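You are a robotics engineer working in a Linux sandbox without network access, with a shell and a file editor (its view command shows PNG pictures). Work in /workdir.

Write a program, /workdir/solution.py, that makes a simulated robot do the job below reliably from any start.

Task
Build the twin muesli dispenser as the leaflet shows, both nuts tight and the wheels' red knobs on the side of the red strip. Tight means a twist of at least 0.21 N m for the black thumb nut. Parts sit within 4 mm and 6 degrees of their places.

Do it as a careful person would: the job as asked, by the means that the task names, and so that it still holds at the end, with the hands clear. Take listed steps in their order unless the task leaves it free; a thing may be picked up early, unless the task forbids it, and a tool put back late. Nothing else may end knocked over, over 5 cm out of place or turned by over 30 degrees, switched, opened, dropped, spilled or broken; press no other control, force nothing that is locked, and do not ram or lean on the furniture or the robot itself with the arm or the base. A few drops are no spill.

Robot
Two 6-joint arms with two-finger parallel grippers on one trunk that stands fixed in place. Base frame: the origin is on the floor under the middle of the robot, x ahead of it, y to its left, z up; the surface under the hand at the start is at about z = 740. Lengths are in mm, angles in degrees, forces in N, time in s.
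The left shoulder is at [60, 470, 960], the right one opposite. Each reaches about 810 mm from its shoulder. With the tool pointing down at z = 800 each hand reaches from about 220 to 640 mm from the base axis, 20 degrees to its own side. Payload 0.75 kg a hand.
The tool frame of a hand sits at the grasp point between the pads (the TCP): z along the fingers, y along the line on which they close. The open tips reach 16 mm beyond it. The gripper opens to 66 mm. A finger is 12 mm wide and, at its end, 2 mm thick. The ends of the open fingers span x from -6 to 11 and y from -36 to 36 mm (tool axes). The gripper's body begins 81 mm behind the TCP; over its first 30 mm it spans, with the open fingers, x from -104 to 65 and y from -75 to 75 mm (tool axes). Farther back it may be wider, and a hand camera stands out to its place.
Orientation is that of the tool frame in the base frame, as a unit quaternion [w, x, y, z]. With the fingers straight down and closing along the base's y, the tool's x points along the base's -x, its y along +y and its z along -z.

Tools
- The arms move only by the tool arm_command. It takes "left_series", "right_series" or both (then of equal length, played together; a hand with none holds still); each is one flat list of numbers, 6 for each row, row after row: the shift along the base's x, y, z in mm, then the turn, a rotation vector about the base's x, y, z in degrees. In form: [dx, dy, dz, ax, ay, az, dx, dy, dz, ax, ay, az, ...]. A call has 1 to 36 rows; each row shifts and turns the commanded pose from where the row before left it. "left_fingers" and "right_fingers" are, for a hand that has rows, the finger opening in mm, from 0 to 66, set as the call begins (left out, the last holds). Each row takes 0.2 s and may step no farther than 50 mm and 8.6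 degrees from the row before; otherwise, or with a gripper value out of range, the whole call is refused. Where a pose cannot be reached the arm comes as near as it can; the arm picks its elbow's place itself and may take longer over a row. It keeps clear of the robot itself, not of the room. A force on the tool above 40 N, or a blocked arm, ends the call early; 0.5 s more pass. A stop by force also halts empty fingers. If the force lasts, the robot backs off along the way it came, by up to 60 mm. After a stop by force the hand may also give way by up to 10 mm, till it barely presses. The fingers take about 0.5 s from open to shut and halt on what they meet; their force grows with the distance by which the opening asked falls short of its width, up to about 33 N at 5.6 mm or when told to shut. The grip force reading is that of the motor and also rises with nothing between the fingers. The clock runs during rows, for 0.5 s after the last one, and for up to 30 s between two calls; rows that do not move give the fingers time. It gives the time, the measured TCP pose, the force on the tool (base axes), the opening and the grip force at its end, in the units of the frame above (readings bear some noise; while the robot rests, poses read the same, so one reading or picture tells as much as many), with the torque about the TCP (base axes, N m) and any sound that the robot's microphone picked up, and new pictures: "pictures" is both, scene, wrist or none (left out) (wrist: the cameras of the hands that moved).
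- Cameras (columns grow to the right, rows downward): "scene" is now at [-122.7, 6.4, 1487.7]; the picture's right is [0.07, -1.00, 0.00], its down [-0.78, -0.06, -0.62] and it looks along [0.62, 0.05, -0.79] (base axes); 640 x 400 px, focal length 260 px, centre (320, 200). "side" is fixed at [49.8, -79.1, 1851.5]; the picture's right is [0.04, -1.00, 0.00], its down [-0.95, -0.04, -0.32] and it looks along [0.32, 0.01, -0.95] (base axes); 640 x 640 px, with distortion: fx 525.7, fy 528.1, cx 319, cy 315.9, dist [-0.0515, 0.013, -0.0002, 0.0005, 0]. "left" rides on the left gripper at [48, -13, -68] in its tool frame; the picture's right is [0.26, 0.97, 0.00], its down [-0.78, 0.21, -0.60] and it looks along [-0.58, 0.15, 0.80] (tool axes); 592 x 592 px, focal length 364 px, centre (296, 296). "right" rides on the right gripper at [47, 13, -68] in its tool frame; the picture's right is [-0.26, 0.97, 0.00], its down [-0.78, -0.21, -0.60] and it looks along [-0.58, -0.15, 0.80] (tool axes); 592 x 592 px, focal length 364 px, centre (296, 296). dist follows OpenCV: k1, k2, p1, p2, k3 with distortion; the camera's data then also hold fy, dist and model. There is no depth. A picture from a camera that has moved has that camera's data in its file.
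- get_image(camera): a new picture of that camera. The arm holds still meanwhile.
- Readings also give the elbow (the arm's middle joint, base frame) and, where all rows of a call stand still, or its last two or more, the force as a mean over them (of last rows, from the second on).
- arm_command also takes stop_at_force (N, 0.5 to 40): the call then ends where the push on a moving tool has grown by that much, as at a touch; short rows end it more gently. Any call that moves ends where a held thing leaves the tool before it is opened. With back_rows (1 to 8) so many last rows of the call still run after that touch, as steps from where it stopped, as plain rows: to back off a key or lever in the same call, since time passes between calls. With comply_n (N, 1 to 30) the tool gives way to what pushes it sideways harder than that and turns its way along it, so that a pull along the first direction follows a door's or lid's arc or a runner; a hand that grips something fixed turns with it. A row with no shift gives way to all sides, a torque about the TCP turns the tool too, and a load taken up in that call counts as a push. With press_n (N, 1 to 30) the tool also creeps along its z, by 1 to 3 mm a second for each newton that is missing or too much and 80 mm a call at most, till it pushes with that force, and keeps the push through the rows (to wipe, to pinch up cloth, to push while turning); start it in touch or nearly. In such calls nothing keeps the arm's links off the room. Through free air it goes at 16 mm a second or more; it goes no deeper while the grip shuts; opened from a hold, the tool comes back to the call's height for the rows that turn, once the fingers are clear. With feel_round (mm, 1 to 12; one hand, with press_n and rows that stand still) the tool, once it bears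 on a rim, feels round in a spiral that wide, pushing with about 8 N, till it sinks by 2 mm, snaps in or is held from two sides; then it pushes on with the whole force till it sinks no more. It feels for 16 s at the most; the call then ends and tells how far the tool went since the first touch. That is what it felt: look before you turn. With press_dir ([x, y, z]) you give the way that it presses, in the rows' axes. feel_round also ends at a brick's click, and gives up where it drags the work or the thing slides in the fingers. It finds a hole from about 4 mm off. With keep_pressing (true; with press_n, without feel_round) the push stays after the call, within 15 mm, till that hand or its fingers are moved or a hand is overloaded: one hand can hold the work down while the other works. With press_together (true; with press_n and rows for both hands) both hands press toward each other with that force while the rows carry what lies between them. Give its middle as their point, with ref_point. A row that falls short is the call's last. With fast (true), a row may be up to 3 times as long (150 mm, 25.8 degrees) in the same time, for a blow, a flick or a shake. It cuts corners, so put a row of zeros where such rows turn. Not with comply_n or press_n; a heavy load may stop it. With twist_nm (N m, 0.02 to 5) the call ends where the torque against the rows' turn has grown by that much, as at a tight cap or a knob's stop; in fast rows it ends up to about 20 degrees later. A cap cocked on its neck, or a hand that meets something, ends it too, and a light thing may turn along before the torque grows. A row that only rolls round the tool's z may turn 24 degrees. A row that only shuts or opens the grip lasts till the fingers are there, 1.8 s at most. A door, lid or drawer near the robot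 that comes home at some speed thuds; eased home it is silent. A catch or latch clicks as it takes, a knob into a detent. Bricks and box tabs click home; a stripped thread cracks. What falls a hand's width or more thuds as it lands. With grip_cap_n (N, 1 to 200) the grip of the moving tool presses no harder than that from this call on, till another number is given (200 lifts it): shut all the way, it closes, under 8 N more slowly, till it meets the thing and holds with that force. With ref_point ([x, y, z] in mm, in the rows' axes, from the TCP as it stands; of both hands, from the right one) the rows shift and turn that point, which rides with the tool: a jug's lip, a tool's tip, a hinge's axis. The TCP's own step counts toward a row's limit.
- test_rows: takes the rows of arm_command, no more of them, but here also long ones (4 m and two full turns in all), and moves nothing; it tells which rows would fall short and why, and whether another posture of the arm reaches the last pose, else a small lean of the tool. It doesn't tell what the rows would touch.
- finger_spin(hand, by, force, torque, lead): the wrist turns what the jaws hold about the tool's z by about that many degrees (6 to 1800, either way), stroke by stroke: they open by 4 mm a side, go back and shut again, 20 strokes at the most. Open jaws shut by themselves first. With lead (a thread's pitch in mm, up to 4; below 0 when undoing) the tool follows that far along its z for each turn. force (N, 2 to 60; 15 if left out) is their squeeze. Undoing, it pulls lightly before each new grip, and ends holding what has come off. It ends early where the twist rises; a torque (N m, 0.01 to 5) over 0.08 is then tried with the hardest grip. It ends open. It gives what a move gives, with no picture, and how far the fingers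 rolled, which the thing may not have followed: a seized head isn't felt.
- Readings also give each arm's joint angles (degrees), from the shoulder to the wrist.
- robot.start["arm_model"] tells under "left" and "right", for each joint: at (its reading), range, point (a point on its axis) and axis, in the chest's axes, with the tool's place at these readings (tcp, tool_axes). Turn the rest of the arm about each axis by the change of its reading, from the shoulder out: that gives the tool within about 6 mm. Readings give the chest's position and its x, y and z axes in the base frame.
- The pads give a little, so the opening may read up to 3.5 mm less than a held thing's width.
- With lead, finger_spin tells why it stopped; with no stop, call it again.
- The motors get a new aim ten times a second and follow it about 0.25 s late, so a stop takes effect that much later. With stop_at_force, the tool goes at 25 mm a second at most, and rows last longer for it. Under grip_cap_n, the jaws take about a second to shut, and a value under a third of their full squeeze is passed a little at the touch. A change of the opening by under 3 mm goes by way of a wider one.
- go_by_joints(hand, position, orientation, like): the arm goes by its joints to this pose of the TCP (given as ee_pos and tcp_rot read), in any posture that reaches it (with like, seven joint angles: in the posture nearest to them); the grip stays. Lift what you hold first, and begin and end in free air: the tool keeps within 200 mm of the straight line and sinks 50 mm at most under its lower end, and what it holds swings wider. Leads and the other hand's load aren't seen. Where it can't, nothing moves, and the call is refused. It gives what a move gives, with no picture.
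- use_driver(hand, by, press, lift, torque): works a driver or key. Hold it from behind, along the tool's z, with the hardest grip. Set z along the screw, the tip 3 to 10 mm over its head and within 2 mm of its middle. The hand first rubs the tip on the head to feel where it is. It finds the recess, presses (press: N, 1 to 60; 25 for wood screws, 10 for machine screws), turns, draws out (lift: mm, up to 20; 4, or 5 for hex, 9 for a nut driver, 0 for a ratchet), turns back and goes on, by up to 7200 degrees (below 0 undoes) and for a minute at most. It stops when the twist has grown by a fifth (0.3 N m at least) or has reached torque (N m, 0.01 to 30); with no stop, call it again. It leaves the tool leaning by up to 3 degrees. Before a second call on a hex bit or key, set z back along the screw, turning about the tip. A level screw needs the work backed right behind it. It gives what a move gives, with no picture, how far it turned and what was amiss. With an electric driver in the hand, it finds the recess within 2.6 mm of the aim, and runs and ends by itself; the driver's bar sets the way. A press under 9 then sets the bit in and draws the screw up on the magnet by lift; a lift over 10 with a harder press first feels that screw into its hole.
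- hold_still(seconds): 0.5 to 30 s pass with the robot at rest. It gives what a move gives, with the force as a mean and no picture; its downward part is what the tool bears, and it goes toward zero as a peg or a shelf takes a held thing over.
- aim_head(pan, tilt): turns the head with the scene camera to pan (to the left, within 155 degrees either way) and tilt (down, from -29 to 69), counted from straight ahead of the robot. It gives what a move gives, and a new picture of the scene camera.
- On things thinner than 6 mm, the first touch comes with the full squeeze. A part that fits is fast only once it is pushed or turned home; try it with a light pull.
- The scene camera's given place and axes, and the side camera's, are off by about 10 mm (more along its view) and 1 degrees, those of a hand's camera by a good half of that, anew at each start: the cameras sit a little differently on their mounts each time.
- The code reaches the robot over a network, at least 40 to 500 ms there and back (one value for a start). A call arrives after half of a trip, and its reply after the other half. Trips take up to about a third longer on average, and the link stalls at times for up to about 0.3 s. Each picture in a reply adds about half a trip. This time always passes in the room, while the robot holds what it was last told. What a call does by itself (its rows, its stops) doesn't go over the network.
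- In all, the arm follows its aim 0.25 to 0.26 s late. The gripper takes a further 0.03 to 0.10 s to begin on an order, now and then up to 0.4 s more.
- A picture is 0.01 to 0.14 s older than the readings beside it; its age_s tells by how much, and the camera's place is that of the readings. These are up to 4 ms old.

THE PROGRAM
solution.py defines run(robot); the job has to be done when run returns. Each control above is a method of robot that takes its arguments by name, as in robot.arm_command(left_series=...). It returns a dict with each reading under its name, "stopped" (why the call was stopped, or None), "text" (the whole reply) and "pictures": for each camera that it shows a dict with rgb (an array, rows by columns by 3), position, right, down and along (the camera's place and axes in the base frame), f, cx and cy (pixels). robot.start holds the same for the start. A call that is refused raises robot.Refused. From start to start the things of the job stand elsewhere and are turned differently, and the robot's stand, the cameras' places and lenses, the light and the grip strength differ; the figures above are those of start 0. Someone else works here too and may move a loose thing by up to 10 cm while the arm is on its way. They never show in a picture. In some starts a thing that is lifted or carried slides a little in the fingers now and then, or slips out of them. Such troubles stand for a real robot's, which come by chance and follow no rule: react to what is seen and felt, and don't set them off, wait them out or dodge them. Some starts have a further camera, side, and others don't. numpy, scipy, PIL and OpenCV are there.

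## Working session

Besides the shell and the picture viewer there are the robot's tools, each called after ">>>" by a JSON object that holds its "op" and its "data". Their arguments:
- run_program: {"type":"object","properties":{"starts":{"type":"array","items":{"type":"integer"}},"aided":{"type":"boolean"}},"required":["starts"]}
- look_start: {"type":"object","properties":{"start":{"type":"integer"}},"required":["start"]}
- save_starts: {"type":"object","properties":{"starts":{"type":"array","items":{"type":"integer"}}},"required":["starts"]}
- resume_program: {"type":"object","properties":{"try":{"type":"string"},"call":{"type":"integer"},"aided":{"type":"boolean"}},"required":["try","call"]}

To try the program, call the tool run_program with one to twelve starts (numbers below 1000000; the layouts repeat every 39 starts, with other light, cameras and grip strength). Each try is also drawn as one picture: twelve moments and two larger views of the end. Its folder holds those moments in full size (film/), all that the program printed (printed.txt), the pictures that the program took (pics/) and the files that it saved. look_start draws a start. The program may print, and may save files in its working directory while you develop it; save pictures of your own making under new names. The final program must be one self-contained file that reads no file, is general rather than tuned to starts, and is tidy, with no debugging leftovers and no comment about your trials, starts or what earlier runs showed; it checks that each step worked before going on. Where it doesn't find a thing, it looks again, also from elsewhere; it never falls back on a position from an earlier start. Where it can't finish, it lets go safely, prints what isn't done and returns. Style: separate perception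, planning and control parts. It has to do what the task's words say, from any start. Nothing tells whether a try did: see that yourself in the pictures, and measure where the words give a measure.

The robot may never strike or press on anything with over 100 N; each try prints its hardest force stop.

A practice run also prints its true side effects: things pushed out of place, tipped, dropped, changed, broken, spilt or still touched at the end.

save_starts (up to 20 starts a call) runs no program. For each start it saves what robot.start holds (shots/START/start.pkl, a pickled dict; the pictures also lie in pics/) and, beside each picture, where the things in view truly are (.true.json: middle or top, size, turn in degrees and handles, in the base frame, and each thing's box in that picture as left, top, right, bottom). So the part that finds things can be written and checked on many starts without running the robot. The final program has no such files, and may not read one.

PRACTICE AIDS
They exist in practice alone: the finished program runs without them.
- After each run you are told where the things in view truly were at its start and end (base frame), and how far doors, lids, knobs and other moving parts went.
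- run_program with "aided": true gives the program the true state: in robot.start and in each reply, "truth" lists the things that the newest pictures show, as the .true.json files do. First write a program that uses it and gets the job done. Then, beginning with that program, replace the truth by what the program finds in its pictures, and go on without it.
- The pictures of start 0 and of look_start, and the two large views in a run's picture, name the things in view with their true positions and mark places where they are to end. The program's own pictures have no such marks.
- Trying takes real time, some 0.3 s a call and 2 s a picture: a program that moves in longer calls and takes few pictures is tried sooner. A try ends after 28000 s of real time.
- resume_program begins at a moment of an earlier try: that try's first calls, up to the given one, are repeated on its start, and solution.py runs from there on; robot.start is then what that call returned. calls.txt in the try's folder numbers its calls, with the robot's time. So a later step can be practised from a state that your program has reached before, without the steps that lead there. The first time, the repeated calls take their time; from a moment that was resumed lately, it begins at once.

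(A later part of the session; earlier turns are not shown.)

```bash
cd /workdir; cat src/00_head.py src/10_geometry.py src/20_shape.py src/25_parts.py
```

```text
"""Builds the twin muesli dispenser with a two-armed robot.

Perception finds the parts with the head's camera and measures them with the hands' cameras; the
same measurements calibrate the arms. Planning picks a hand, a grip and a free path for each part.
Control drives the soft joints onto their aims, and the job checks each step before the next.
"""

import collections
import functools
import itertools
import math
from dataclasses import dataclass, replace

import cv2
import numpy as np
from scipy.linalg import block_diag
from scipy.spatial import ConvexHull
from scipy.spatial.transform import Rotation

TABLE = 740.0
UP = np.array([0.0, 0.0, 1.0])


# ---------------------------------------------------------------------------
# Geometry: a pose is a 4 x 4 matrix, lengths are in mm and angles in degrees
# ---------------------------------------------------------------------------

def turn(vector):
    """The rotation matrix of a rotation vector."""
    return Rotation.from_rotvec(np.array(vector, float), degrees=True).as_matrix()


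def turn_vector(matrix):
    return Rotation.from_matrix(matrix).as_rotvec(degrees=True)


def about(axis, angle):
    """The rotation about axis 0, 1 or 2."""
    c, s = math.cos(math.radians(angle)), math.sin(math.radians(angle))
    i, j = (axis + 1) % 3, (axis + 2) % 3
    matrix = np.eye(3)
    matrix[i, i], matrix[i, j], matrix[j, i], matrix[j, j] = c, -s, s, c
    return matrix


def pose(position=(0, 0, 0), rotation=None):
    matrix = np.eye(4)
    matrix[:3, 3] = position
    if rotation is not None:
        matrix[:3, :3] = rotation
    return matrix


def inverse(frame):
    return pose(-frame[:3, :3].T @ frame[:3, 3], frame[:3, :3].T)


def carry(frame, points):
    """Points given in a frame, as seen from outside it."""
    return np.asarray(points, float) @ frame[:3, :3].T + frame[:3, 3]


def nudged(frame, step):
    """The frame shifted by step[:3] and turned about its own origin by step[3:]."""
    return pose(frame[:3, 3] + step[:3], turn(step[3:]) @ frame[:3, :3])


def step_between(start, end):
    return np.r_[end[:3, 3] - start[:3, 3], turn_vector(end[:3, :3] @ start[:3, :3].T)]


def subdivided(frames, shift, angle):
    """The frames after the first, with more in between so that no step shifts or turns farther than this."""
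    path = []
    for start, end in zip(frames, frames[1:]):
        step = step_between(start, end)
        count = math.ceil(max(np.linalg.norm(step[:3]) / shift, np.linalg.norm(step[3:]) / angle, 1))
        path += [nudged(start, step * k / count) for k in range(1, count)] + [end]
    return path


def lever(offset):
    """The matrix that takes a frame's small step to the step of a point at this offset from its origin."""
    matrix = np.eye(6)
    matrix[:3, 3:] = np.radians(np.cross(np.eye(3), offset)).T
    return matrix


def both(rotation):
    """The matrix that turns both halves of a step."""
    return np.kron(np.eye(2), rotation)


def shifted(frame, shift):
    return pose(frame[:3, 3] + shift, frame[:3, :3])


def spun(axis, angle):
    return pose(rotation=about(axis, angle))


def unit(vectors):
    vectors = np.asarray(vectors, float)
    return vectors / np.maximum(np.linalg.norm(vectors, axis=-1, keepdims=True), 1e-9)


def pointing(start, end):
    """A frame at the start whose z axis points to the end."""
    x, y, z = unit(end - start)
    return pose(start, about(2, heading((x, y))) @ about(1, heading((z, math.hypot(x, y)))))


def heading(vector):
    return math.degrees(math.atan2(vector[1], vector[0]))


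def lean(frame):
    """The angle between the frame's z axis and the vertical."""
    return math.degrees(math.acos(np.clip(frame[2, 2], -1, 1)))


# ---------------------------------------------------------------------------
# Models of the things: convex solids, and the edges that a camera can see
# ---------------------------------------------------------------------------

MAT, WHITE, BLACK, RED, WOOD, STEEL, CLEAR, UNKNOWN = range(8)


def wireframe(corners, faces, spacing=6.0):
    """Points along the edges of a convex solid."""
    corners = corners[ConvexHull(corners).vertices]
    touching = (np.abs(corners @ faces[:, :3].T + faces[:, 3]) < 0.05).astype(int)
    points = [corners]
    for i, j in zip(*np.nonzero(np.triu(touching @ touching.T >= 2, 1))):
        count = math.ceil(np.linalg.norm(corners[j] - corners[i]) / spacing)
        points.append(np.linspace(corners[i], corners[j], count + 1)[1:-1])
    points = np.vstack(points)
    return points[np.unique(np.rint(points / 2.5), axis=0, return_index=True)[1]]


def pair(half):
    return -half, half


class Shape:
    """A rigid thing, made of convex solids."""

    def __init__(self, spacing=2.5):
        self.spacing = spacing
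        self.solids, self.materials, self.cones = [], [], []
        self.points, self.tangents = np.zeros((0, 3)), np.zeros((0, 3))

    def solid(self, corners, material):
        self.solids.append(np.array(corners, float))
        self.materials.append(material)

    def block(self, xs, ys, zs, material, frame=np.eye(4)):
        self.solid(carry(frame, list(itertools.product(xs, ys, zs))), material)

    def drum(self, radii, heights, material, bore=None, frame=np.eye(4), outline=True):
        """A cylinder or cone along z, hollow if the radii of a bore are given."""
        count = 16
        angles = np.linspace(0, 2 * np.pi, count + 1)

        def rim(radius, z):
            return carry(frame, np.c_[radius * np.cos(angles), radius * np.sin(angles), np.full(count + 1, z)])

        outer = [rim(r, z) for r, z in zip(radii, heights)]
        if bore is None:
            self.solid(np.vstack(outer), material)
        else:
            inner = [rim(r / math.cos(np.pi / count), z) for r, z in zip(bore, heights)]
            for k in range(count):
                self.solid(np.vstack([ring[k:k + 2] for ring in outer + inner]), material)
        if outline:
            self.cones.append((frame, radii, heights))

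    def path(self, corners, closed=False, frame=np.eye(4)):
        corners = carry(frame, corners)
        if closed:
            corners = np.vstack([corners, corners[:1]])
        for a, b in zip(corners, corners[1:]):
            count = max(1, int(np.linalg.norm(b - a) / self.spacing))
            shares = (np.arange(count)[:, None] + 0.5) / count
            self._add(a + shares * (b - a), np.tile(unit(b - a), (count, 1)))

    def rectangle(self, xs, ys, z):
        self.path([(xs[0], ys[0], z), (xs[1], ys[0], z), (xs[1], ys[1], z), (xs[0], ys[1], z)], closed=True)

    def uprights(self, xs, ys, zs):
        for x, y in itertools.product(xs, ys):
            self.path([(x, y, zs[0]), (x, y, zs[1])])

    def circle(self, radius, z, frame=np.eye(4)):
        count = max(14, int(2 * np.pi * radius / self.spacing))
        a = np.arange(count) * 2 * np.pi / count
        self._add(carry(frame, np.c_[radius * np.cos(a), radius * np.sin(a), np.full(count, z)]),
                  np.c_[-np.sin(a), np.cos(a), np.zeros(count)] @ frame[:3, :3].T)

    def _add(self, points, tangents):
        self.points = np.vstack([self.points, points])
        self.tangents = np.vstack([self.tangents, tangents])

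    def finish(self):
        faces = [np.unique(ConvexHull(s).equations.round(4), axis=0) for s in self.solids]
        self.skin = np.vstack([wireframe(s, f) for s, f in zip(self.solids, faces)])
        self.planes = np.vstack(faces)
        self.first_plane = np.cumsum([0] + [len(f) for f in faces[:-1]])
        self.materials = np.array(self.materials)
        self.corners = np.vstack(self.solids)
        self.hull = self.corners[ConvexHull(self.corners).vertices]
        self.low, self.high = self.corners.min(0), self.corners.max(0)
        self.middle = (self.low + self.high) / 2
        self.radius = np.linalg.norm(self.corners - self.middle, axis=1).max()
        return self

    def edges(self, eye):
        """Points and tangents of the fixed edges, and of the round sides' outlines as seen from the eye."""
        points, tangents = [self.points], [self.tangents]
        for frame, (r0, r1), (z0, z1) in self.cones:
            x, y, z = carry(inverse(frame), eye)
            share = (r0 + (r1 - r0) * (z - z0) / (z1 - z0)) / max(math.hypot(x, y), 1e-6)
            if abs(share) > 0.95:
                continue
            count = max(1, int((z1 - z0) / self.spacing))
            for angle in math.atan2(y, x) + math.acos(share) * np.array([-1, 1]):
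                c, s = math.cos(angle), math.sin(angle)
                a, b = carry(frame, [(r0 * c, r0 * s, z0), (r1 * c, r1 * s, z1)])
                points.append(a + (np.arange(count)[:, None] + 0.5) / count * (b - a))
                tangents.append(np.tile(unit(b - a), (count, 1)))
        return np.vstack(points), np.vstack(tangents)

    def cast(self, eye, rays, margin=0.0, tinted=False):
        """Distance and material of the first opaque solid along each unit ray, the solids grown by the margin.

        If tinted, a clear solid counts where there is no opaque one.
        """
        depth, material = np.full(len(rays), np.inf), np.full(len(rays), UNKNOWN)
        towards = self.middle - eye
        near = np.nonzero(towards @ towards - (rays @ towards) ** 2 < (self.radius + abs(margin) + 1) ** 2)[0]
        if len(near) == 0:
            return depth, material
        gaps = (margin - self.planes[:, 3] - self.planes[:, :3] @ eye).astype(np.float32)[:, None]
        slopes = (self.planes[:, :3] @ rays[near].T).astype(np.float32)
        slopes[np.abs(slopes) < 1e-7] = 1e-7
        crossing = gaps / slopes
        enter = np.maximum.reduceat(np.where(slopes < 0, crossing, 0), self.first_plane)
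        leave = np.minimum.reduceat(np.where(slopes > 0, crossing, np.inf), self.first_plane)
        enter[enter >= leave] = np.inf
        clear = (self.materials == CLEAR)[:, None]
        if not tinted:
            enter[clear[:, 0]] = np.inf
        first = (enter + 1e4 * clear).argmin(0)
        depth[near] = enter[first, np.arange(len(near))]
        material[near] = np.where(np.isfinite(depth[near]), self.materials[first], UNKNOWN)
        return depth, material

    def clearance(self, points):
        """A lower bound of each point's distance from the solids; below zero inside them."""
        heights = self.planes[:, :3] @ points.T + self.planes[:, 3:]
        return np.maximum.reduceat(heights, self.first_plane).min(0)


def base_shape():
    shape = Shape(4.0)
    plate = pair(154.6), pair(54.7)
    shape.block(*plate, (3.0, 13.8), STEEL)
    shape.block(pair(140), pair(40), (0, 3.0), BLACK)
    shape.rectangle(*plate, 3.0)
    shape.rectangle(*plate, 13.8)
    shape.block(pair(100), (-55.9, -41.9), (3.0, 14.7), RED)
    shape.rectangle(pair(100), (-55.9, -41.9), 14.7)
    shape.path([(-100, -55.9, 14), (-100, -55.9, 3), (100, -55.9, 3), (100, -55.9, 14)])
    for side in pair(1):
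        rod, ring = pose((135 * side, 0, 0)), pose((50 * side, 0, 0))
        shape.drum((3.9, 3.9), (13.8, 120.8), STEEL, frame=rod)
        shape.circle(3.0, 122.0, rod)
        shape.drum((28.9, 28.9), (13.8, 18.9), BLACK, bore=(25, 25), frame=ring, outline=False)
        for radius, z in itertools.product((25.0, 28.9), (13.8, 18.9)):
            shape.circle(radius, z, ring)
    return shape.finish()


def yoke_shape():
    shape = Shape(3.5)
    for ys in (-28.8, -18.7), (18.7, 28.8):
        shape.block(pair(152.8), ys, (0, 10), WOOD)
    for xs in (-152.8, -68.7), pair(31.3), (68.7, 152.8):
        shape.block(xs, pair(28.8), (0, 10), WOOD)
    for z in 0, 10:
        shape.rectangle(pair(152.8), pair(28.8), z)
        for side in pair(1):
            shape.rectangle((31.3 * side, 68.7 * side), pair(18.7), z)
            shape.circle(4.7, z, pose((135 * side, 0, 0)))
    return shape.finish()


def cup_shape():
    shape = Shape()
    shape.drum((22.8, 28.0), (0, 42), WHITE, bore=(20.2, 25.4))
    shape.drum((21.8, 21.8), (0, 2.5), WHITE, outline=False)
    for radius, z in (22.8, 0), (28.0, 42), (25.4, 42):
        shape.circle(radius, z)
    return shape.finish()


def pillar_shape():
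    shape = Shape()
    shape.drum((11.8, 11.8), (0, 80), BLACK)
    for radius, z in itertools.product((11.8, 4.3), (0, 80)):
        shape.circle(radius, z)
    return shape.finish()


def nut_shape():
    shape = Shape(2.0)
    shape.drum((14.7, 14.7), (5.6, 17), BLACK)
    shape.drum((9.0, 9.0), (0, 5.6), BLACK, outline=False)
    for radius, z in (14.7, 5.6), (14.7, 17), (3.9, 17):
        shape.circle(radius, z)
    return shape.finish()


def chamber_shape():
    shape = Shape()
    outer, inner, spigot, hole = 27.9, 24.6, 17.4, 14.7
    slot = [(8.0, 74), (4.8, 68.5), (4.8, 35.9)]
    for side in pair(1):
        wall = inner * side, outer * side
        shape.block(wall, pair(outer), (12.3, 74), WHITE)
        shape.block(pair(outer), wall, (12.3, 35.9), WHITE)
        for half, zs in (outer, (12.3, 14.9)), (spigot, (0, 12.3)):
            shape.block((hole * side, half * side), pair(half), zs, WHITE)
            shape.block(pair(half), (hole * side, half * side), zs, WHITE)
        for cheek in pair(1):
            shape.solid([(cheek * x, y, z) for y in wall for x, z in slot + [(outer, 35.9), (outer, 74)]], WHITE)
        for half in inner, outer:
            shape.path([(half * side, -half, 74), (half * side, half, 74)])
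            rim = [(half, 74)] + slot
            shape.path([(x, half * side, z) for x, z in [(-x, z) for x, z in rim] + rim[::-1]])
    shape.uprights(pair(outer), pair(outer), (12.3, 74))
    for half, z in (outer, 12.3), (hole, 14.9), (spigot, 0):
        shape.rectangle(pair(half), pair(half), z)
    return shape.finish()


def wheel_shape():
    """The axle runs along y through the origin, which lies amid the paddles; the knob is on the -y side."""
    shape = Shape()
    axle = spun(0, -90)
    shape.drum((14.5, 14.5), (-53.7, -35.9), RED, frame=axle)
    shape.drum((3.9, 3.9), (-35.9, 33.7), STEEL, frame=axle)
    shape.drum((7.0, 7.0), pair(22.4), WHITE, frame=axle, outline=False)
    for radius, z in (14.5, -53.7), (14.5, -35.9), (3.9, 33.7):
        shape.circle(radius, z, axle)
    for angle in range(0, 360, 60):
        paddle = axle @ spun(2, angle)
        shape.block((0, 21), pair(1), pair(22.4), WHITE, paddle)
        shape.path([(7, 0, -22.4), (21, 0, -22.4), (21, 0, 22.4), (7, 0, 22.4)], frame=paddle)
    return shape.finish()


def hopper_shape():
    shape = Shape(3.0)
    for side, (half, zs) in itertools.product(pair(1), ((23.3, (0, 8.1)), (28.0, (8.1, 11.6)))):
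        shape.block((21 * side, half * side), pair(half), zs, BLACK)
        shape.block(pair(half), (21 * side, half * side), zs, BLACK)
    for half, z in (21.0, 0), (23.3, 0), (28.0, 8.1), (28.0, 11.6):
        shape.rectangle(pair(half), pair(half), z)
    shape.drum((27.1, 41.0), (11.6, 30.2), CLEAR, bore=(24.5, 38))
    shape.drum((41.0, 41.0), (30.2, 108), CLEAR, bore=(38, 38))
    for radius, z in (24.5, 11.6), (41.1, 101), (41.1, 108), (38.0, 108):
        shape.circle(radius, z)
    return shape.finish()


def lid_shape():
    shape = Shape(3.0)
    shape.drum((34.5, 34.5), (0, 8.1), BLACK, outline=False)
    shape.drum((41.6, 41.6), (8.1, 12.4), RED, outline=False)
    shape.drum((10.4, 10.4), (12.4, 32), RED)
    for radius, z in (34.5, 0), (41.6, 8.1), (41.6, 12.4), (10.4, 12.4), (10.4, 32):
        shape.circle(radius, z)
    return shape.finish()


def leaflet_shape():
    """The card leans back along x from its foot."""
    shape = Shape(8.0)
    card = spun(1, 30)
    shape.block((0, 3), pair(212), (0, 303), WHITE, card)
    shape.path([(0, -212, 0), (0, 212, 0), (0, 212, 303), (0, -212, 303)], closed=True, frame=card)
    return shape.finish()


@functools.cache
def jaws_shape(opening):
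    """The two fingers, with the edges that the hand's camera sees."""
    shape = Shape(1.5)
    back, front, outside = (-0.9, -0.1, 15.6), (8.8, 0.1, 16.0), (8.8, 1.6, 16.0)
    tip = [back, front, outside, (-0.9, 1.4, 15.6), (-23.2, 6.15, -45), (-23.2, 26, -45),
           (-20, 24.6, -36), (19.3, 24.6, -36), (19.3, 3.5, -36)]
    root = [(x, y, z) for z, xs, ys in ((-32, (-19, 19), (4.5, 23)), (-43, (-25, 31), (5.5, 27)),
                                       (-55, (-26, 32), (7, 28)), (-81, (-22, 22), (7, 29)))
            for x in xs for y in ys]
    for side in pair(1):
        finger = pose((0, side * opening / 2, 0), np.diag([1, side, 1]))
        shape.solid(carry(finger, tip), BLACK)
        shape.solid(carry(finger, root), BLACK)
        shape.path([(-23.2, 6.15, -45), back, front], frame=finger)
        shape.path([outside, (15.0, 15.3, -15)], frame=finger)
    return shape.finish()


def gripper_shape(side):
    shape = Shape()
    shape.block(pair(25), pair(75), (-112, -80), BLACK)
    shape.solid([(x, y, z) for x, z in ((38, -76), (58, -60), (66, -72), (60, -96), (20, -96))
                 for y in (13 * side - 14, 13 * side + 14)], BLACK)
    shape.solid([(x, y, z) for x, z in ((-104, -112), (-80, -86), (-30, -110), (-30, -150), (-72, -150))
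                 for y in pair(26)], BLACK)
    shape.drum((40, 45), (-225, -112), BLACK, outline=False)
    return shape.finish()


def link_shape(radius, length):
    shape = Shape()
    shape.drum((radius, radius), (-radius, length + radius / 2), BLACK, outline=False)
    return shape.finish()
```

```bash
cd /workdir; cat src/27_kinds.py src/30_edges.py src/32_survey.py
```

```text
# ---------------------------------------------------------------------------
# The kinds of things
# ---------------------------------------------------------------------------

class Kind:
    """A kind of thing. It looks the same when turned by the period about its axis; a round one has period 0.

    The tumbles are the turns that take it from its usual rest on the table to its other ones.
    """

    def __init__(self, name, shape, material, count, period, axis=2, tumbles=(), flip=None, clarity=1.0):
        self.name, self.shape, self.material, self.count = name, shape, material, count
        self.period, self.axis, self.clarity = period, axis, clarity
        self.rests = [pose((0, 0, -(shape.hull @ rotation[2]).min()), rotation)
                      for rotation in (np.eye(3), *(about(*tumble) for tumble in tumbles))]
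        self.twins = [spun(axis, angle) for angle in np.arange(0, 360, period or 10)]
        if flip is not None:
            self.twins += [flip @ twin for twin in self.twins]

    def yaw_period(self, rest):
        """The same period for turns on the table."""
        return self.period if abs(rest[2, self.axis]) > 0.99 else 360


LEAFLET = Kind("leaflet", leaflet_shape(), WHITE, 1, 360)
BASE = Kind("base", base_shape(), STEEL, 1, 360)
CUP = Kind("cup", cup_shape(), WHITE, 2, 0, tumbles=[(0, 83), (0, 180)])
PILLAR = Kind("pillar", pillar_shape(), BLACK, 2, 0, tumbles=[(0, 90)], flip=pose((0, 0, 80), about(0, 180)))
YOKE = Kind("yoke", yoke_shape(), WOOD, 1, 180)
NUT = Kind("nut", nut_shape(), BLACK, 2, 0, tumbles=[(0, 90), (0, 180)])
CHAMBER = Kind("chamber", chamber_shape(), WHITE, 2, 180, tumbles=[(0, 90), (1, 90), (0, 180)])
WHEEL = Kind("wheel", wheel_shape(), WHITE, 2, 60, axis=1, tumbles=[(0, 90)])
HOPPER = Kind("hopper", hopper_shape(), CLEAR, 2, 90, tumbles=[(0, 90), (0, 180)], clarity=0.8)
LID = Kind("lid", lid_shape(), RED, 2, 0, tumbles=[(0, 148), (0, 180)])
KINDS = [LEAFLET, BASE, YOKE, CUP, PILLAR, NUT, CHAMBER, WHEEL, HOPPER, LID]


# ---------------------------------------------------------------------------
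# Perception: fitting the models' edges to a picture
# ---------------------------------------------------------------------------

# For each material: its lightness, blueness and redness, then how much each of them varies.
LOOKS = np.array([
    [0.0, 0.45, -0.25, 0.30, 0.08, 0.06],
    [0.25, 0.0, 0.0, 0.45, 0.10, 0.04],
    [-0.9, 0.05, 0.0, 0.25, 0.12, 0.06],
    [-0.4, -1.1, 1.1, 0.30, 0.20, 0.20],
    [-0.1, -0.75, 0.35, 0.35, 0.15, 0.08],
    [0.1, 0.05, 0.0, 0.70, 0.25, 0.12],
    [0.0, 0.25, -0.12, 0.40, 0.25, 0.15],
    [0.0, 0.15, -0.08, 0.50, 0.40, 0.30],
])
CHANNEL_GAINS = np.array([1.0, 1.5, 1.0])


def colour_steps(steps, level):
    """Changes of lightness, blueness and redness from RGB changes about a mean colour."""
    relative = steps / (level + 12.0)
    r, g, b = relative[..., 0], relative[..., 1], relative[..., 2]
    return np.stack([steps.sum(-1) / (level.sum(-1) + 36.0), b - r, r - g], -1)


def stated_pose(picture):
    axes = np.array([picture["right"], picture["down"], picture["along"]], float).T
    return pose(picture["position"], Rotation.from_matrix(axes).as_matrix())


class View:
    """A picture and its lens. Poses given to its methods are in the camera's frame."""

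    def __init__(self, picture):
        self.rgb = cv2.GaussianBlur(picture["rgb"].astype(np.float32), (0, 0), 0.6)
        self.focal = float(picture["f"])
        self.centre = np.array([picture["cx"], picture["cy"]]) - 0.5
        self.size = np.array(self.rgb.shape[1::-1])
        self.hidden = np.zeros(self.rgb.shape[:2], np.uint8)
        self._responses = {}

    def project(self, points):
        return self.centre + self.focal * points[..., :2] / np.maximum(points[..., 2:], 1.0)

    def rays(self, pixels):
        return unit(np.c_[(pixels - self.centre) / self.focal, np.ones(len(pixels))])

    def shows(self, pixels, border=3):
        inside = np.all((pixels >= border) & (pixels <= self.size - 1 - border), -1)
        columns, rows = np.moveaxis(np.clip(np.rint(pixels), 0, self.size - 1).astype(int), -1, 0)
        return inside & (self.hidden[rows, columns] == 0)

    def colours(self, pixels):
        grid = pixels.astype(np.float32)
        return cv2.remap(self.rgb, grid[..., 0], grid[..., 1], cv2.INTER_LINEAR, borderMode=cv2.BORDER_REPLICATE)

    def hide(self, shape, placement, grow):
        """Leaves out of the picture what a shape covers, and so many pixels around it."""
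        mask = np.zeros_like(self.hidden)
        for solid in shape.solids:
            corners = carry(placement, solid)
            if corners[:, 2].mean() > 10:
                outline = cv2.convexHull(np.clip(self.project(corners) * 8, -1e5, 1e5).astype(np.int32))
                cv2.fillConvexPoly(mask, outline, 1, shift=3)
        self.hidden |= cv2.dilate(mask, disc(grow))

    def responses(self, slack):
        """For eight directions, how well an edge across that direction shows within the slack of each pixel."""
        if slack not in self._responses:
            level = cv2.blur(self.rgb, (7, 7))
            gx, gy = (colour_steps(cv2.Sobel(self.rgb, cv2.CV_32F, dx, 1 - dx) / 8, level) * CHANNEL_GAINS
                      for dx in (1, 0))
            xx, xy, yy = ((a * b).sum(-1).astype(np.float32) for a, b in ((gx, gx), (gx, gy), (gy, gy)))
            energy = xx + yy + 1e-9
            strength = energy / (energy + 0.035 ** 2) * (self.hidden == 0)
            maps = []
            for angle in np.arange(8) * np.pi / 8:
                c, s = math.cos(angle), math.sin(angle)
                along = (c * c * xx + 2 * c * s * xy + s * s * yy) / energy
                sharp = (strength * along ** 6).astype(np.float32)
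                soft = cv2.GaussianBlur(cv2.dilate(sharp, disc(slack)), (0, 0), 0.5 + 0.7 * slack)
                maps.append(soft - 0.6 * cv2.blur(soft, (31, 31)))
            self._responses[slack] = np.array(maps)
        return self._responses[slack]


def disc(radius):
    return cv2.getStructuringElement(cv2.MORPH_ELLIPSE, (2 * radius + 1, 2 * radius + 1))


def cast_rays(rays, bodies, margin=0.0):
    """Distance and material of what each of the camera's rays meets first among (shape, pose) pairs."""
    depth, material = np.full(len(rays), np.inf), np.full(len(rays), UNKNOWN)
    for shape, placement in bodies:
        found, kind = shape.cast(inverse(placement)[:3, 3], rays @ placement[:3, :3], margin)
        nearer = found < depth
        depth[nearer], material[nearer] = found[nearer], kind[nearer]
    return depth, material


def image_normals(view, points, tangents):
    along = unit(view.project(points + 0.1 * tangents) - view.project(points))
    return np.c_[-along[:, 1], along[:, 0]]


class Outline:
    """The edges of one thing that should show in a view, and the picture's edges near them."""

    def __init__(self, view, shape, placement, others=(), behind=UNKNOWN, gap=3.0):
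        self.view = view
        points, tangents = shape.edges(inverse(placement)[:3, 3])
        seen, directions = carry(placement, points), tangents @ placement[:3, :3].T
        pixels = view.project(seen)
        length = np.linalg.norm(view.project(seen + shape.spacing * directions) - pixels, axis=1)
        share = np.minimum(length / gap, 1.0)
        keep = np.diff(np.r_[0, np.floor(np.cumsum(share) + 1e-6)]) > 0
        keep = np.nonzero(keep & (seen[:, 2] > 15) & view.shows(pixels))[0]
        distance = np.linalg.norm(seen[keep], axis=1)
        rays = seen[keep] / distance[:, None]
        free = cast_rays(rays, [(shape, placement)], -0.25)[0] > distance - 1.0
        free &= cast_rays(rays, others, 0.5)[0] > distance - 4.0
        keep = keep[free]
        self.points, self.tangents = points[keep], tangents[keep]
        normals = image_normals(view, seen[keep], directions[keep])
        sides = np.vstack([pixels[keep] - 2 * normals, pixels[keep] + 2 * normals])
        materials = cast_rays(view.rays(sides), [(shape, placement), *others])[1].reshape(2, -1)
        before, after = LOOKS[np.where(materials == UNKNOWN, behind, materials)]
        self.expected = np.clip((after[:, :3] - before[:, :3]) / np.hypot(after[:, 3:], before[:, 3:]), -2, 2) / 2
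        self.weights = np.where((materials[0] == materials[1]) & (materials[0] != UNKNOWN), 0.6, 1.0)

    def __len__(self):
        return len(self.points)

    def match(self, placements, slack):
        """How well the edges lie on the picture's at each of many poses."""
        seen = np.einsum("kij,nj->kni", placements[:, :3, :3], self.points) + placements[:, None, :3, 3]
        middle = placements[len(placements) // 2]
        normals = image_normals(self.view, carry(middle, self.points), self.tangents @ middle[:3, :3].T)
        bins = np.rint(np.arctan2(normals[:, 1], normals[:, 0]) * 8 / np.pi).astype(int) % 8
        pixels = np.clip(np.rint(self.view.project(seen)), 0, self.view.size - 1).astype(int)
        return self.view.responses(slack)[bins, pixels[..., 1], pixels[..., 0]] @ self.weights / self.weights.sum()

    def search(self, placement, reach):
        """Collects the best few picture edges across each model edge, within the reach in pixels."""
        seen = carry(placement, self.points)
        self.origins = self.view.project(seen)
        self.normals = image_normals(self.view, seen, self.tangents @ placement[:3, :3].T)
        offsets = np.arange(-reach - 2, reach + 3.0)
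        line = self.origins[:, None] + offsets[:, None] * self.normals[:, None]
        sideways = (self.normals[:, ::-1] * (1, -1))[:, None]
        profile = sum(self.view.colours(line + k * sideways) for k in (-1.2, 0, 1.2)) / 3
        raw = (profile[:, 2:] - profile[:, :-2]) / 2
        steps = colour_steps(raw, cv2.blur(profile, (7, 1))[:, 1:-1]) * CHANNEL_GAINS
        size = np.linalg.norm(steps, axis=-1)
        against = (np.maximum(-steps * self.expected[:, None], 0) * np.abs(steps)).sum(-1) / (size ** 2 + 1e-9)
        slope = np.sqrt((raw ** 2).sum(-1) + 2 * (raw[..., 2] - raw[..., 0]) ** 2)
        left, top, right = slope[:, :-2], slope[:, 1:-1], slope[:, 2:]
        quality = (size ** 2 / (size ** 2 + 0.03 ** 2) * (1 - against) ** 3)[:, 1:-1]
        quality *= (top > left) & (top >= right) & self.view.shows(line[:, 2:-2], 1)
        places = offsets[2:-2] + np.clip(0.5 * (left - right) / np.minimum(left - 2 * top + right, -1e-6), -0.5, 0.5)
        best = np.argsort(-quality, axis=1)[:, :5]
        self.offsets, self.quality = np.take_along_axis(places, best, 1), np.take_along_axis(quality, best, 1)

    def misfit(self, placement, spread):
        """Each edge's distance to its likeliest picture edge, a weight, and the distance's slope by the pose."""
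        seen = carry(placement, self.points)
        moved = ((self.view.project(seen) - self.origins) * self.normals).sum(1)
        gaps = self.offsets - moved[:, None]
        likely = self.quality * np.exp(-0.5 * (gaps / spread) ** 2)
        rows, pick = np.arange(len(gaps)), likely.argmax(1)
        z = seen[:, 2:]
        slope = np.c_[self.normals, -(self.normals * seen[:, :2] / z).sum(1)] * self.view.focal / z
        jacobian = np.c_[slope, np.radians(np.cross(seen - placement[:3, 3], slope))]
        return gaps[rows, pick], likely[rows, pick] * self.weights, jacobian

    def support(self, placement):
        """The share of the edges that lie on an edge of the picture."""
        return self.misfit(placement, 1.2)[1].sum() / self.weights.sum()


@dataclass
class Sighting:
    """A thing's pose in a camera's frame, with the information and the remaining pull of the picture's edges."""
    placement: np.ndarray
    information: np.ndarray
    pull: np.ndarray
    support: float = 1.0
    edges: int = 0
    surprise: float = 0.0


def settle(outline, placement, expected, prior, spreads):
    """Moves a pose onto the picture's edges, trusting ever closer ones only."""
    for spread in spreads:
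        outline.search(placement, int(2.5 * spread) + 1)
        for _ in range(3):
            gaps, weights, jacobian = outline.misfit(placement, spread)
            weighted = jacobian.T * weights / max(spread, 1.2) ** 2
            pull = weighted @ gaps - prior @ step_between(expected, placement)
            placement = nudged(placement, np.linalg.solve(weighted @ jacobian + prior, pull))
    return placement


def likely_poses(outline, expected, covariance, count):
    """Tries a grid of poses over the doubt; gives the best few distinct ones, and the grid's step in pixels."""
    outline.search(expected, 1)
    jacobian = outline.misfit(expected, 1.0)[2]
    root = np.linalg.cholesky(covariance)
    motions, directions = np.linalg.eigh(root.T @ jacobian.T @ jacobian @ root / len(outline))
    motions = np.sqrt(np.maximum(motions, 1e-9))
    if motions.max() < 0.8:
        return [expected], 1
    for slack in 1, 2, 3, 5, 8, 12:
        halves = np.floor(3.2 * motions / (1.1 * slack) + 0.35).astype(int)
        if np.prod(2 * halves + 1.0) <= 40000:
            break
    cells = np.indices(2 * halves + 1).reshape(6, -1).T - halves
    scaled = cells * 1.1 * slack / motions
    near = (scaled ** 2).sum(1) < 3.6 ** 2
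    cells, scaled = cells[near], scaled[near]
    steps = scaled @ (root @ directions).T
    poses = np.tile(expected, (len(steps), 1, 1))
    poses[:, :3, :3] = turn(steps[:, 3:]) @ expected[:3, :3]
    poses[:, :3, 3] += steps[:, :3]
    scores = outline.match(poses, slack) - 0.003 * (scaled ** 2).sum(1)
    best = []
    while len(best) < count and scores.max() > -np.inf:
        best.append(scores.argmax())
        scores[np.abs(cells - cells[best[-1]]).max(1) <= 1] = -np.inf
    return poses[best], slack


def sight(view, shape, expected, covariance, others=(), behind=UNKNOWN, tries=4):
    """Looks for a thing within the doubt about its expected pose. None if too little of it is in view."""
    outline = Outline(view, shape, expected, others, behind, gap=5.0)
    if len(outline) < 10:
        return None
    covariance = covariance + 1e-6 * np.eye(6)
    prior = np.linalg.inv(covariance)
    starts, slack = likely_poses(outline, expected, covariance, tries)

    def surprise(placement):
        step = step_between(expected, placement)
        return step @ prior @ step

    def merit(start):
        local = outline if slack < 3 else Outline(view, shape, start, others, behind, gap=5.0)
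        if len(local) < 10:
            return -1.0, start
        placement = settle(local, start, expected, prior, [s for s in (8, 5, 3, 2, 1.3) if s <= slack + 1.5])
        return local.support(placement) - 0.006 * surprise(placement), placement

    placement = max(map(merit, starts), key=lambda found: found[0])[1]
    outline = Outline(view, shape, placement, others, behind)
    if len(outline) < 12:
        return None
    placement = settle(outline, placement, expected, prior, (1.5, 1.0))
    gaps, weights, jacobian = outline.misfit(placement, 1.0)
    weighted = jacobian.T * weights / 1.2 ** 2
    towards = carry(placement, outline.points).mean(0)
    floor = block_diag(np.outer(towards, towards) * 0.004 ** 2 + 0.15 ** 2 * np.eye(3), 0.15 ** 2 * np.eye(3))
    floor = lever(placement[:3, 3] - towards) @ floor @ lever(placement[:3, 3] - towards).T
    damping = np.linalg.inv(np.eye(6) + weighted @ jacobian @ floor)
    return Sighting(placement, damping @ weighted @ jacobian, damping @ weighted @ gaps,
                    outline.support(placement), len(outline), surprise(placement))


# ---------------------------------------------------------------------------
# Perception: finding things on the mat by their colours
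# ---------------------------------------------------------------------------

# For each material: the logarithms of its lightness, blueness and redness beside the mat's, then their spreads.
TINTS = np.array([
    [-0.05, 0.0, 0.0, 0.25, 0.045, 0.04],
    [0.03, -0.31, 0.0, 0.32, 0.065, 0.04],
    [-1.2, -0.17, 0.0, 0.38, 0.18, 0.06],
    [-0.5, -1.25, 0.45, 0.40, 0.35, 0.18],
    [-0.15, -0.88, -0.04, 0.35, 0.16, 0.06],
    [-0.08, -0.31, 0.0, 0.30, 0.06, 0.04],
    [-0.15, -0.16, 0.0, 0.22, 0.055, 0.04],
])


@dataclass
class Find:
    kind: Kind
    placement: np.ndarray
    gain: float = 0.0
    quality: float = 0.0


class Survey:
    """Explains a picture's colours as things that rest on the mat. Poses are in the robot's frame."""

    def __init__(self, view, camera):
        self.view, self.camera = view, camera
        self.step = max(1, round(2.2 * view.focal / (camera[2, 3] - TABLE)))
        size = view.size // self.step
        width, height = size * self.step
        rgb, hidden = (cv2.resize(image[:height, :width], size, interpolation=cv2.INTER_AREA)
                       for image in (view.rgb, view.hidden.astype(np.float32)))
        cells = np.moveaxis(np.indices(size[::-1])[::-1], 0, -1)
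        self.rays = view.rays(self.pixel(cells.reshape(-1, 2))).reshape(*size[::-1], 3) @ camera[:3, :3].T
        self.fits = self.material_fits(rgb, (hidden == 0) & (self.rays[..., 2] < -0.2))
        self.explained = self.fits[MAT].copy()
        self.depth = np.full(size[::-1], np.inf)

    def pixel(self, cells):
        return (cells + 0.5) * self.step - 0.5

    def cell(self, points):
        return (self.view.project(carry(inverse(self.camera), points)) + 0.5) / self.step - 0.5

    def point_at(self, cell, height):
        ray = self.camera[:3, :3] @ self.view.rays(self.pixel(np.array([cell])))[0]
        return self.camera[:3, 3] + ray * (height - self.camera[2, 3]) / min(ray[2], -0.05)

    def material_fits(self, rgb, shown):
        """For each material, how well it fits each pixel; all zero off the mat."""
        r, g, b = np.moveaxis(np.log(rgb + 8), -1, 0)
        tints = np.stack([np.log(rgb.mean(-1) + 8), b - r, r - g + 0.5 * (b - r)], -1)
        lit = shown & (tints[..., 0] > 3.7)
        self.mat = np.zeros(shown.shape, np.uint8)
        if lit.sum() < 100:
            return np.zeros((len(TINTS), *shown.shape), np.float32)
        blue = (lit & (tints[..., 1] > np.percentile(tints[lit, 1], 96) - 0.1)).astype(np.uint8)
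        blue = cv2.morphologyEx(blue, cv2.MORPH_OPEN, disc(2))
        if blue.any():
            tints -= np.median(tints[blue > 0], 0)
            cv2.fillConvexPoly(self.mat, cv2.convexHull(cv2.findNonZero(blue)), 1)
        self.mat = cv2.erode(self.mat, disc(1)) * shown
        distances = (((tints - TINTS[:, None, None, :3]) / TINTS[:, None, None, 3:]) ** 2).sum(-1)
        return (np.log(np.exp(-distances / 2) + 0.02) * self.mat).astype(np.float32)

    def render(self, shape, placement):
        """The part of the picture that a thing covers, with the depths and materials there; or None."""
        corners = self.cell(carry(placement, shape.hull))
        low = np.maximum(np.floor(corners.min(0)), 0).astype(int)
        high = np.minimum(np.ceil(corners.max(0)) + 1, self.depth.shape[::-1]).astype(int)
        if np.any(high <= low):
            return None
        window = slice(low[1], high[1]), slice(low[0], high[0])
        rays = self.rays[window]
        depth, material = shape.cast(carry(inverse(placement), self.camera[:3, 3]),
                                     rays.reshape(-1, 3) @ placement[:3, :3], tinted=True)
        return window, depth.reshape(rays.shape[:2]), material.reshape(rays.shape[:2])

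    def changes(self, shape, placement):
        """The pixels at which a thing would show, its depth there and how well it would fit them."""
        drawn = self.render(shape, placement)
        if drawn is None:
            return (np.zeros(0, int),) * 2, np.zeros(0), np.zeros(0), 0
        window, depth, material = drawn
        shows = (depth < self.depth[window]) & ((material != CLEAR) | np.isinf(self.depth[window]))
        rows, columns = np.nonzero(shows & (self.mat[window] > 0))
        where = rows + window[0].start, columns + window[1].start
        material = material[rows, columns]
        depth = np.where(material == CLEAR, 1e6, depth[rows, columns])
        return where, depth, self.fits[(material, *where)], np.isfinite(drawn[1]).sum()

    def explain(self, shape, placement):
        where, depth, fits, _ = self.changes(shape, placement)
        self.depth[where], self.explained[where] = depth, np.maximum(fits, -0.5)

    def weigh(self, find):
        where, _, fits, area = self.changes(find.kind.shape, find.placement)
        find.gain = float((fits - self.explained[where]).sum())
        find.quality = find.gain / max(len(fits), 0.4 * area, 8)
        return find

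    def slide(self, kind, placement, reach):
        """Shifts a thing over the table, within the reach in cells, to where it explains the most."""
        drawn = self.render(kind.shape, placement)
        if drawn is None:
            return Find(kind, placement, -np.inf)
        (rows, columns), depth, material = drawn
        height, width = self.depth.shape
        around = np.ix_(np.clip(np.arange(rows.start - reach, rows.stop + reach), 0, height - 1),
                        np.clip(np.arange(columns.start - reach, columns.stop + reach), 0, width - 1))
        middle = carry(placement, kind.shape.middle)
        free = self.depth[around] > np.linalg.norm(middle - self.camera[:3, 3])
        gains = np.zeros((2 * reach + 1,) * 2, np.float32)
        for m in np.unique(material[np.isfinite(depth)]):
            evidence = (self.fits[m][around] - self.explained[around]) * free
            gains += cv2.matchTemplate(evidence, (material == m).astype(np.float32), cv2.TM_CCORR)
        _, gain, _, peak = cv2.minMaxLoc(gains)
        moved = self.point_at(self.cell(middle) + peak - reach, middle[2])
        return Find(kind, shifted(placement, moved - middle), gain)

    def seeds(self, kind, count):
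        """Cells amid unexplained patches of the kind's material."""
        evidence = np.maximum(self.fits[kind.material] - self.explained, 0)
        width = 0.25 * np.median(np.ptp(kind.shape.hull, axis=0)) / 3.0
        smooth = cv2.GaussianBlur(evidence, (0, 0), max(width, 1.5))
        rows, columns = np.nonzero((smooth == cv2.dilate(smooth, disc(int(width) + 3))) & (smooth > 0.6))
        order = np.argsort(-smooth[rows, columns])[:count]
        return np.c_[columns, rows][order]

    def turned(self, find, yaws, reach):
        """The best of a find's poses after some turns about its middle, each with a slide by a share of its size."""
        middle = pose(carry(find.placement, find.kind.shape.middle))
        distance = np.linalg.norm((middle - self.camera)[:3, 3])
        cells = int(reach * find.kind.shape.radius * self.view.focal / self.step / distance) + 2
        poses = [middle @ spun(2, yaw) @ inverse(middle) @ find.placement for yaw in yaws]
        return max((self.slide(find.kind, placement, cells) for placement in poses), key=lambda found: found.gain)

    def fit(self, kind, rest, cell):
        """The best pose of a resting thing that covers this cell."""
        middle = carry(rest, kind.shape.middle)
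        find = Find(kind, pose(self.point_at(cell, TABLE + middle[2]) - middle) @ rest)
        period, step = kind.yaw_period(rest), min(30.0, 1800 / kind.shape.radius)
        find = self.turned(find, [0] if kind is LEAFLET else np.arange(0, period or 1, step), 0.7)
        return self.weigh(self.turned(find, [0], 0.2))

    def polish(self, find):
        period, step = find.kind.yaw_period(find.placement), min(30.0, 1800 / find.kind.shape.radius)
        for change in (step, step, step / 2, step / 4, step / 8) if period else (0,):
            find = self.turned(find, {-change, 0, change}, 0.2)
        return self.weigh(find)

    def search(self, wanted, fallen, accept):
        """Offers things of the wanted kinds, which are listed once for each; the large ones first."""
        wanted = list(wanted)
        for group in [LEAFLET], [BASE], [YOKE], KINDS[3:], KINDS[3:]:
            offers = [self.fit(kind, rest, cell) for kind in group if kind in wanted
                      for cell in self.seeds(kind, 3 if kind.count == 1 else 10)
                      for rest in kind.rests[:None if kind in fallen else 1]]
            while offers := [o for o in map(self.weigh, offers) if o.kind in wanted and o.quality > 0.8]:
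                offers.sort(key=lambda offer: offer.gain * offer.quality)
                best = self.polish(offers.pop())
                if accept(best):
                    wanted.remove(best.kind)
                    self.explain(best.kind.shape, best.placement)
```

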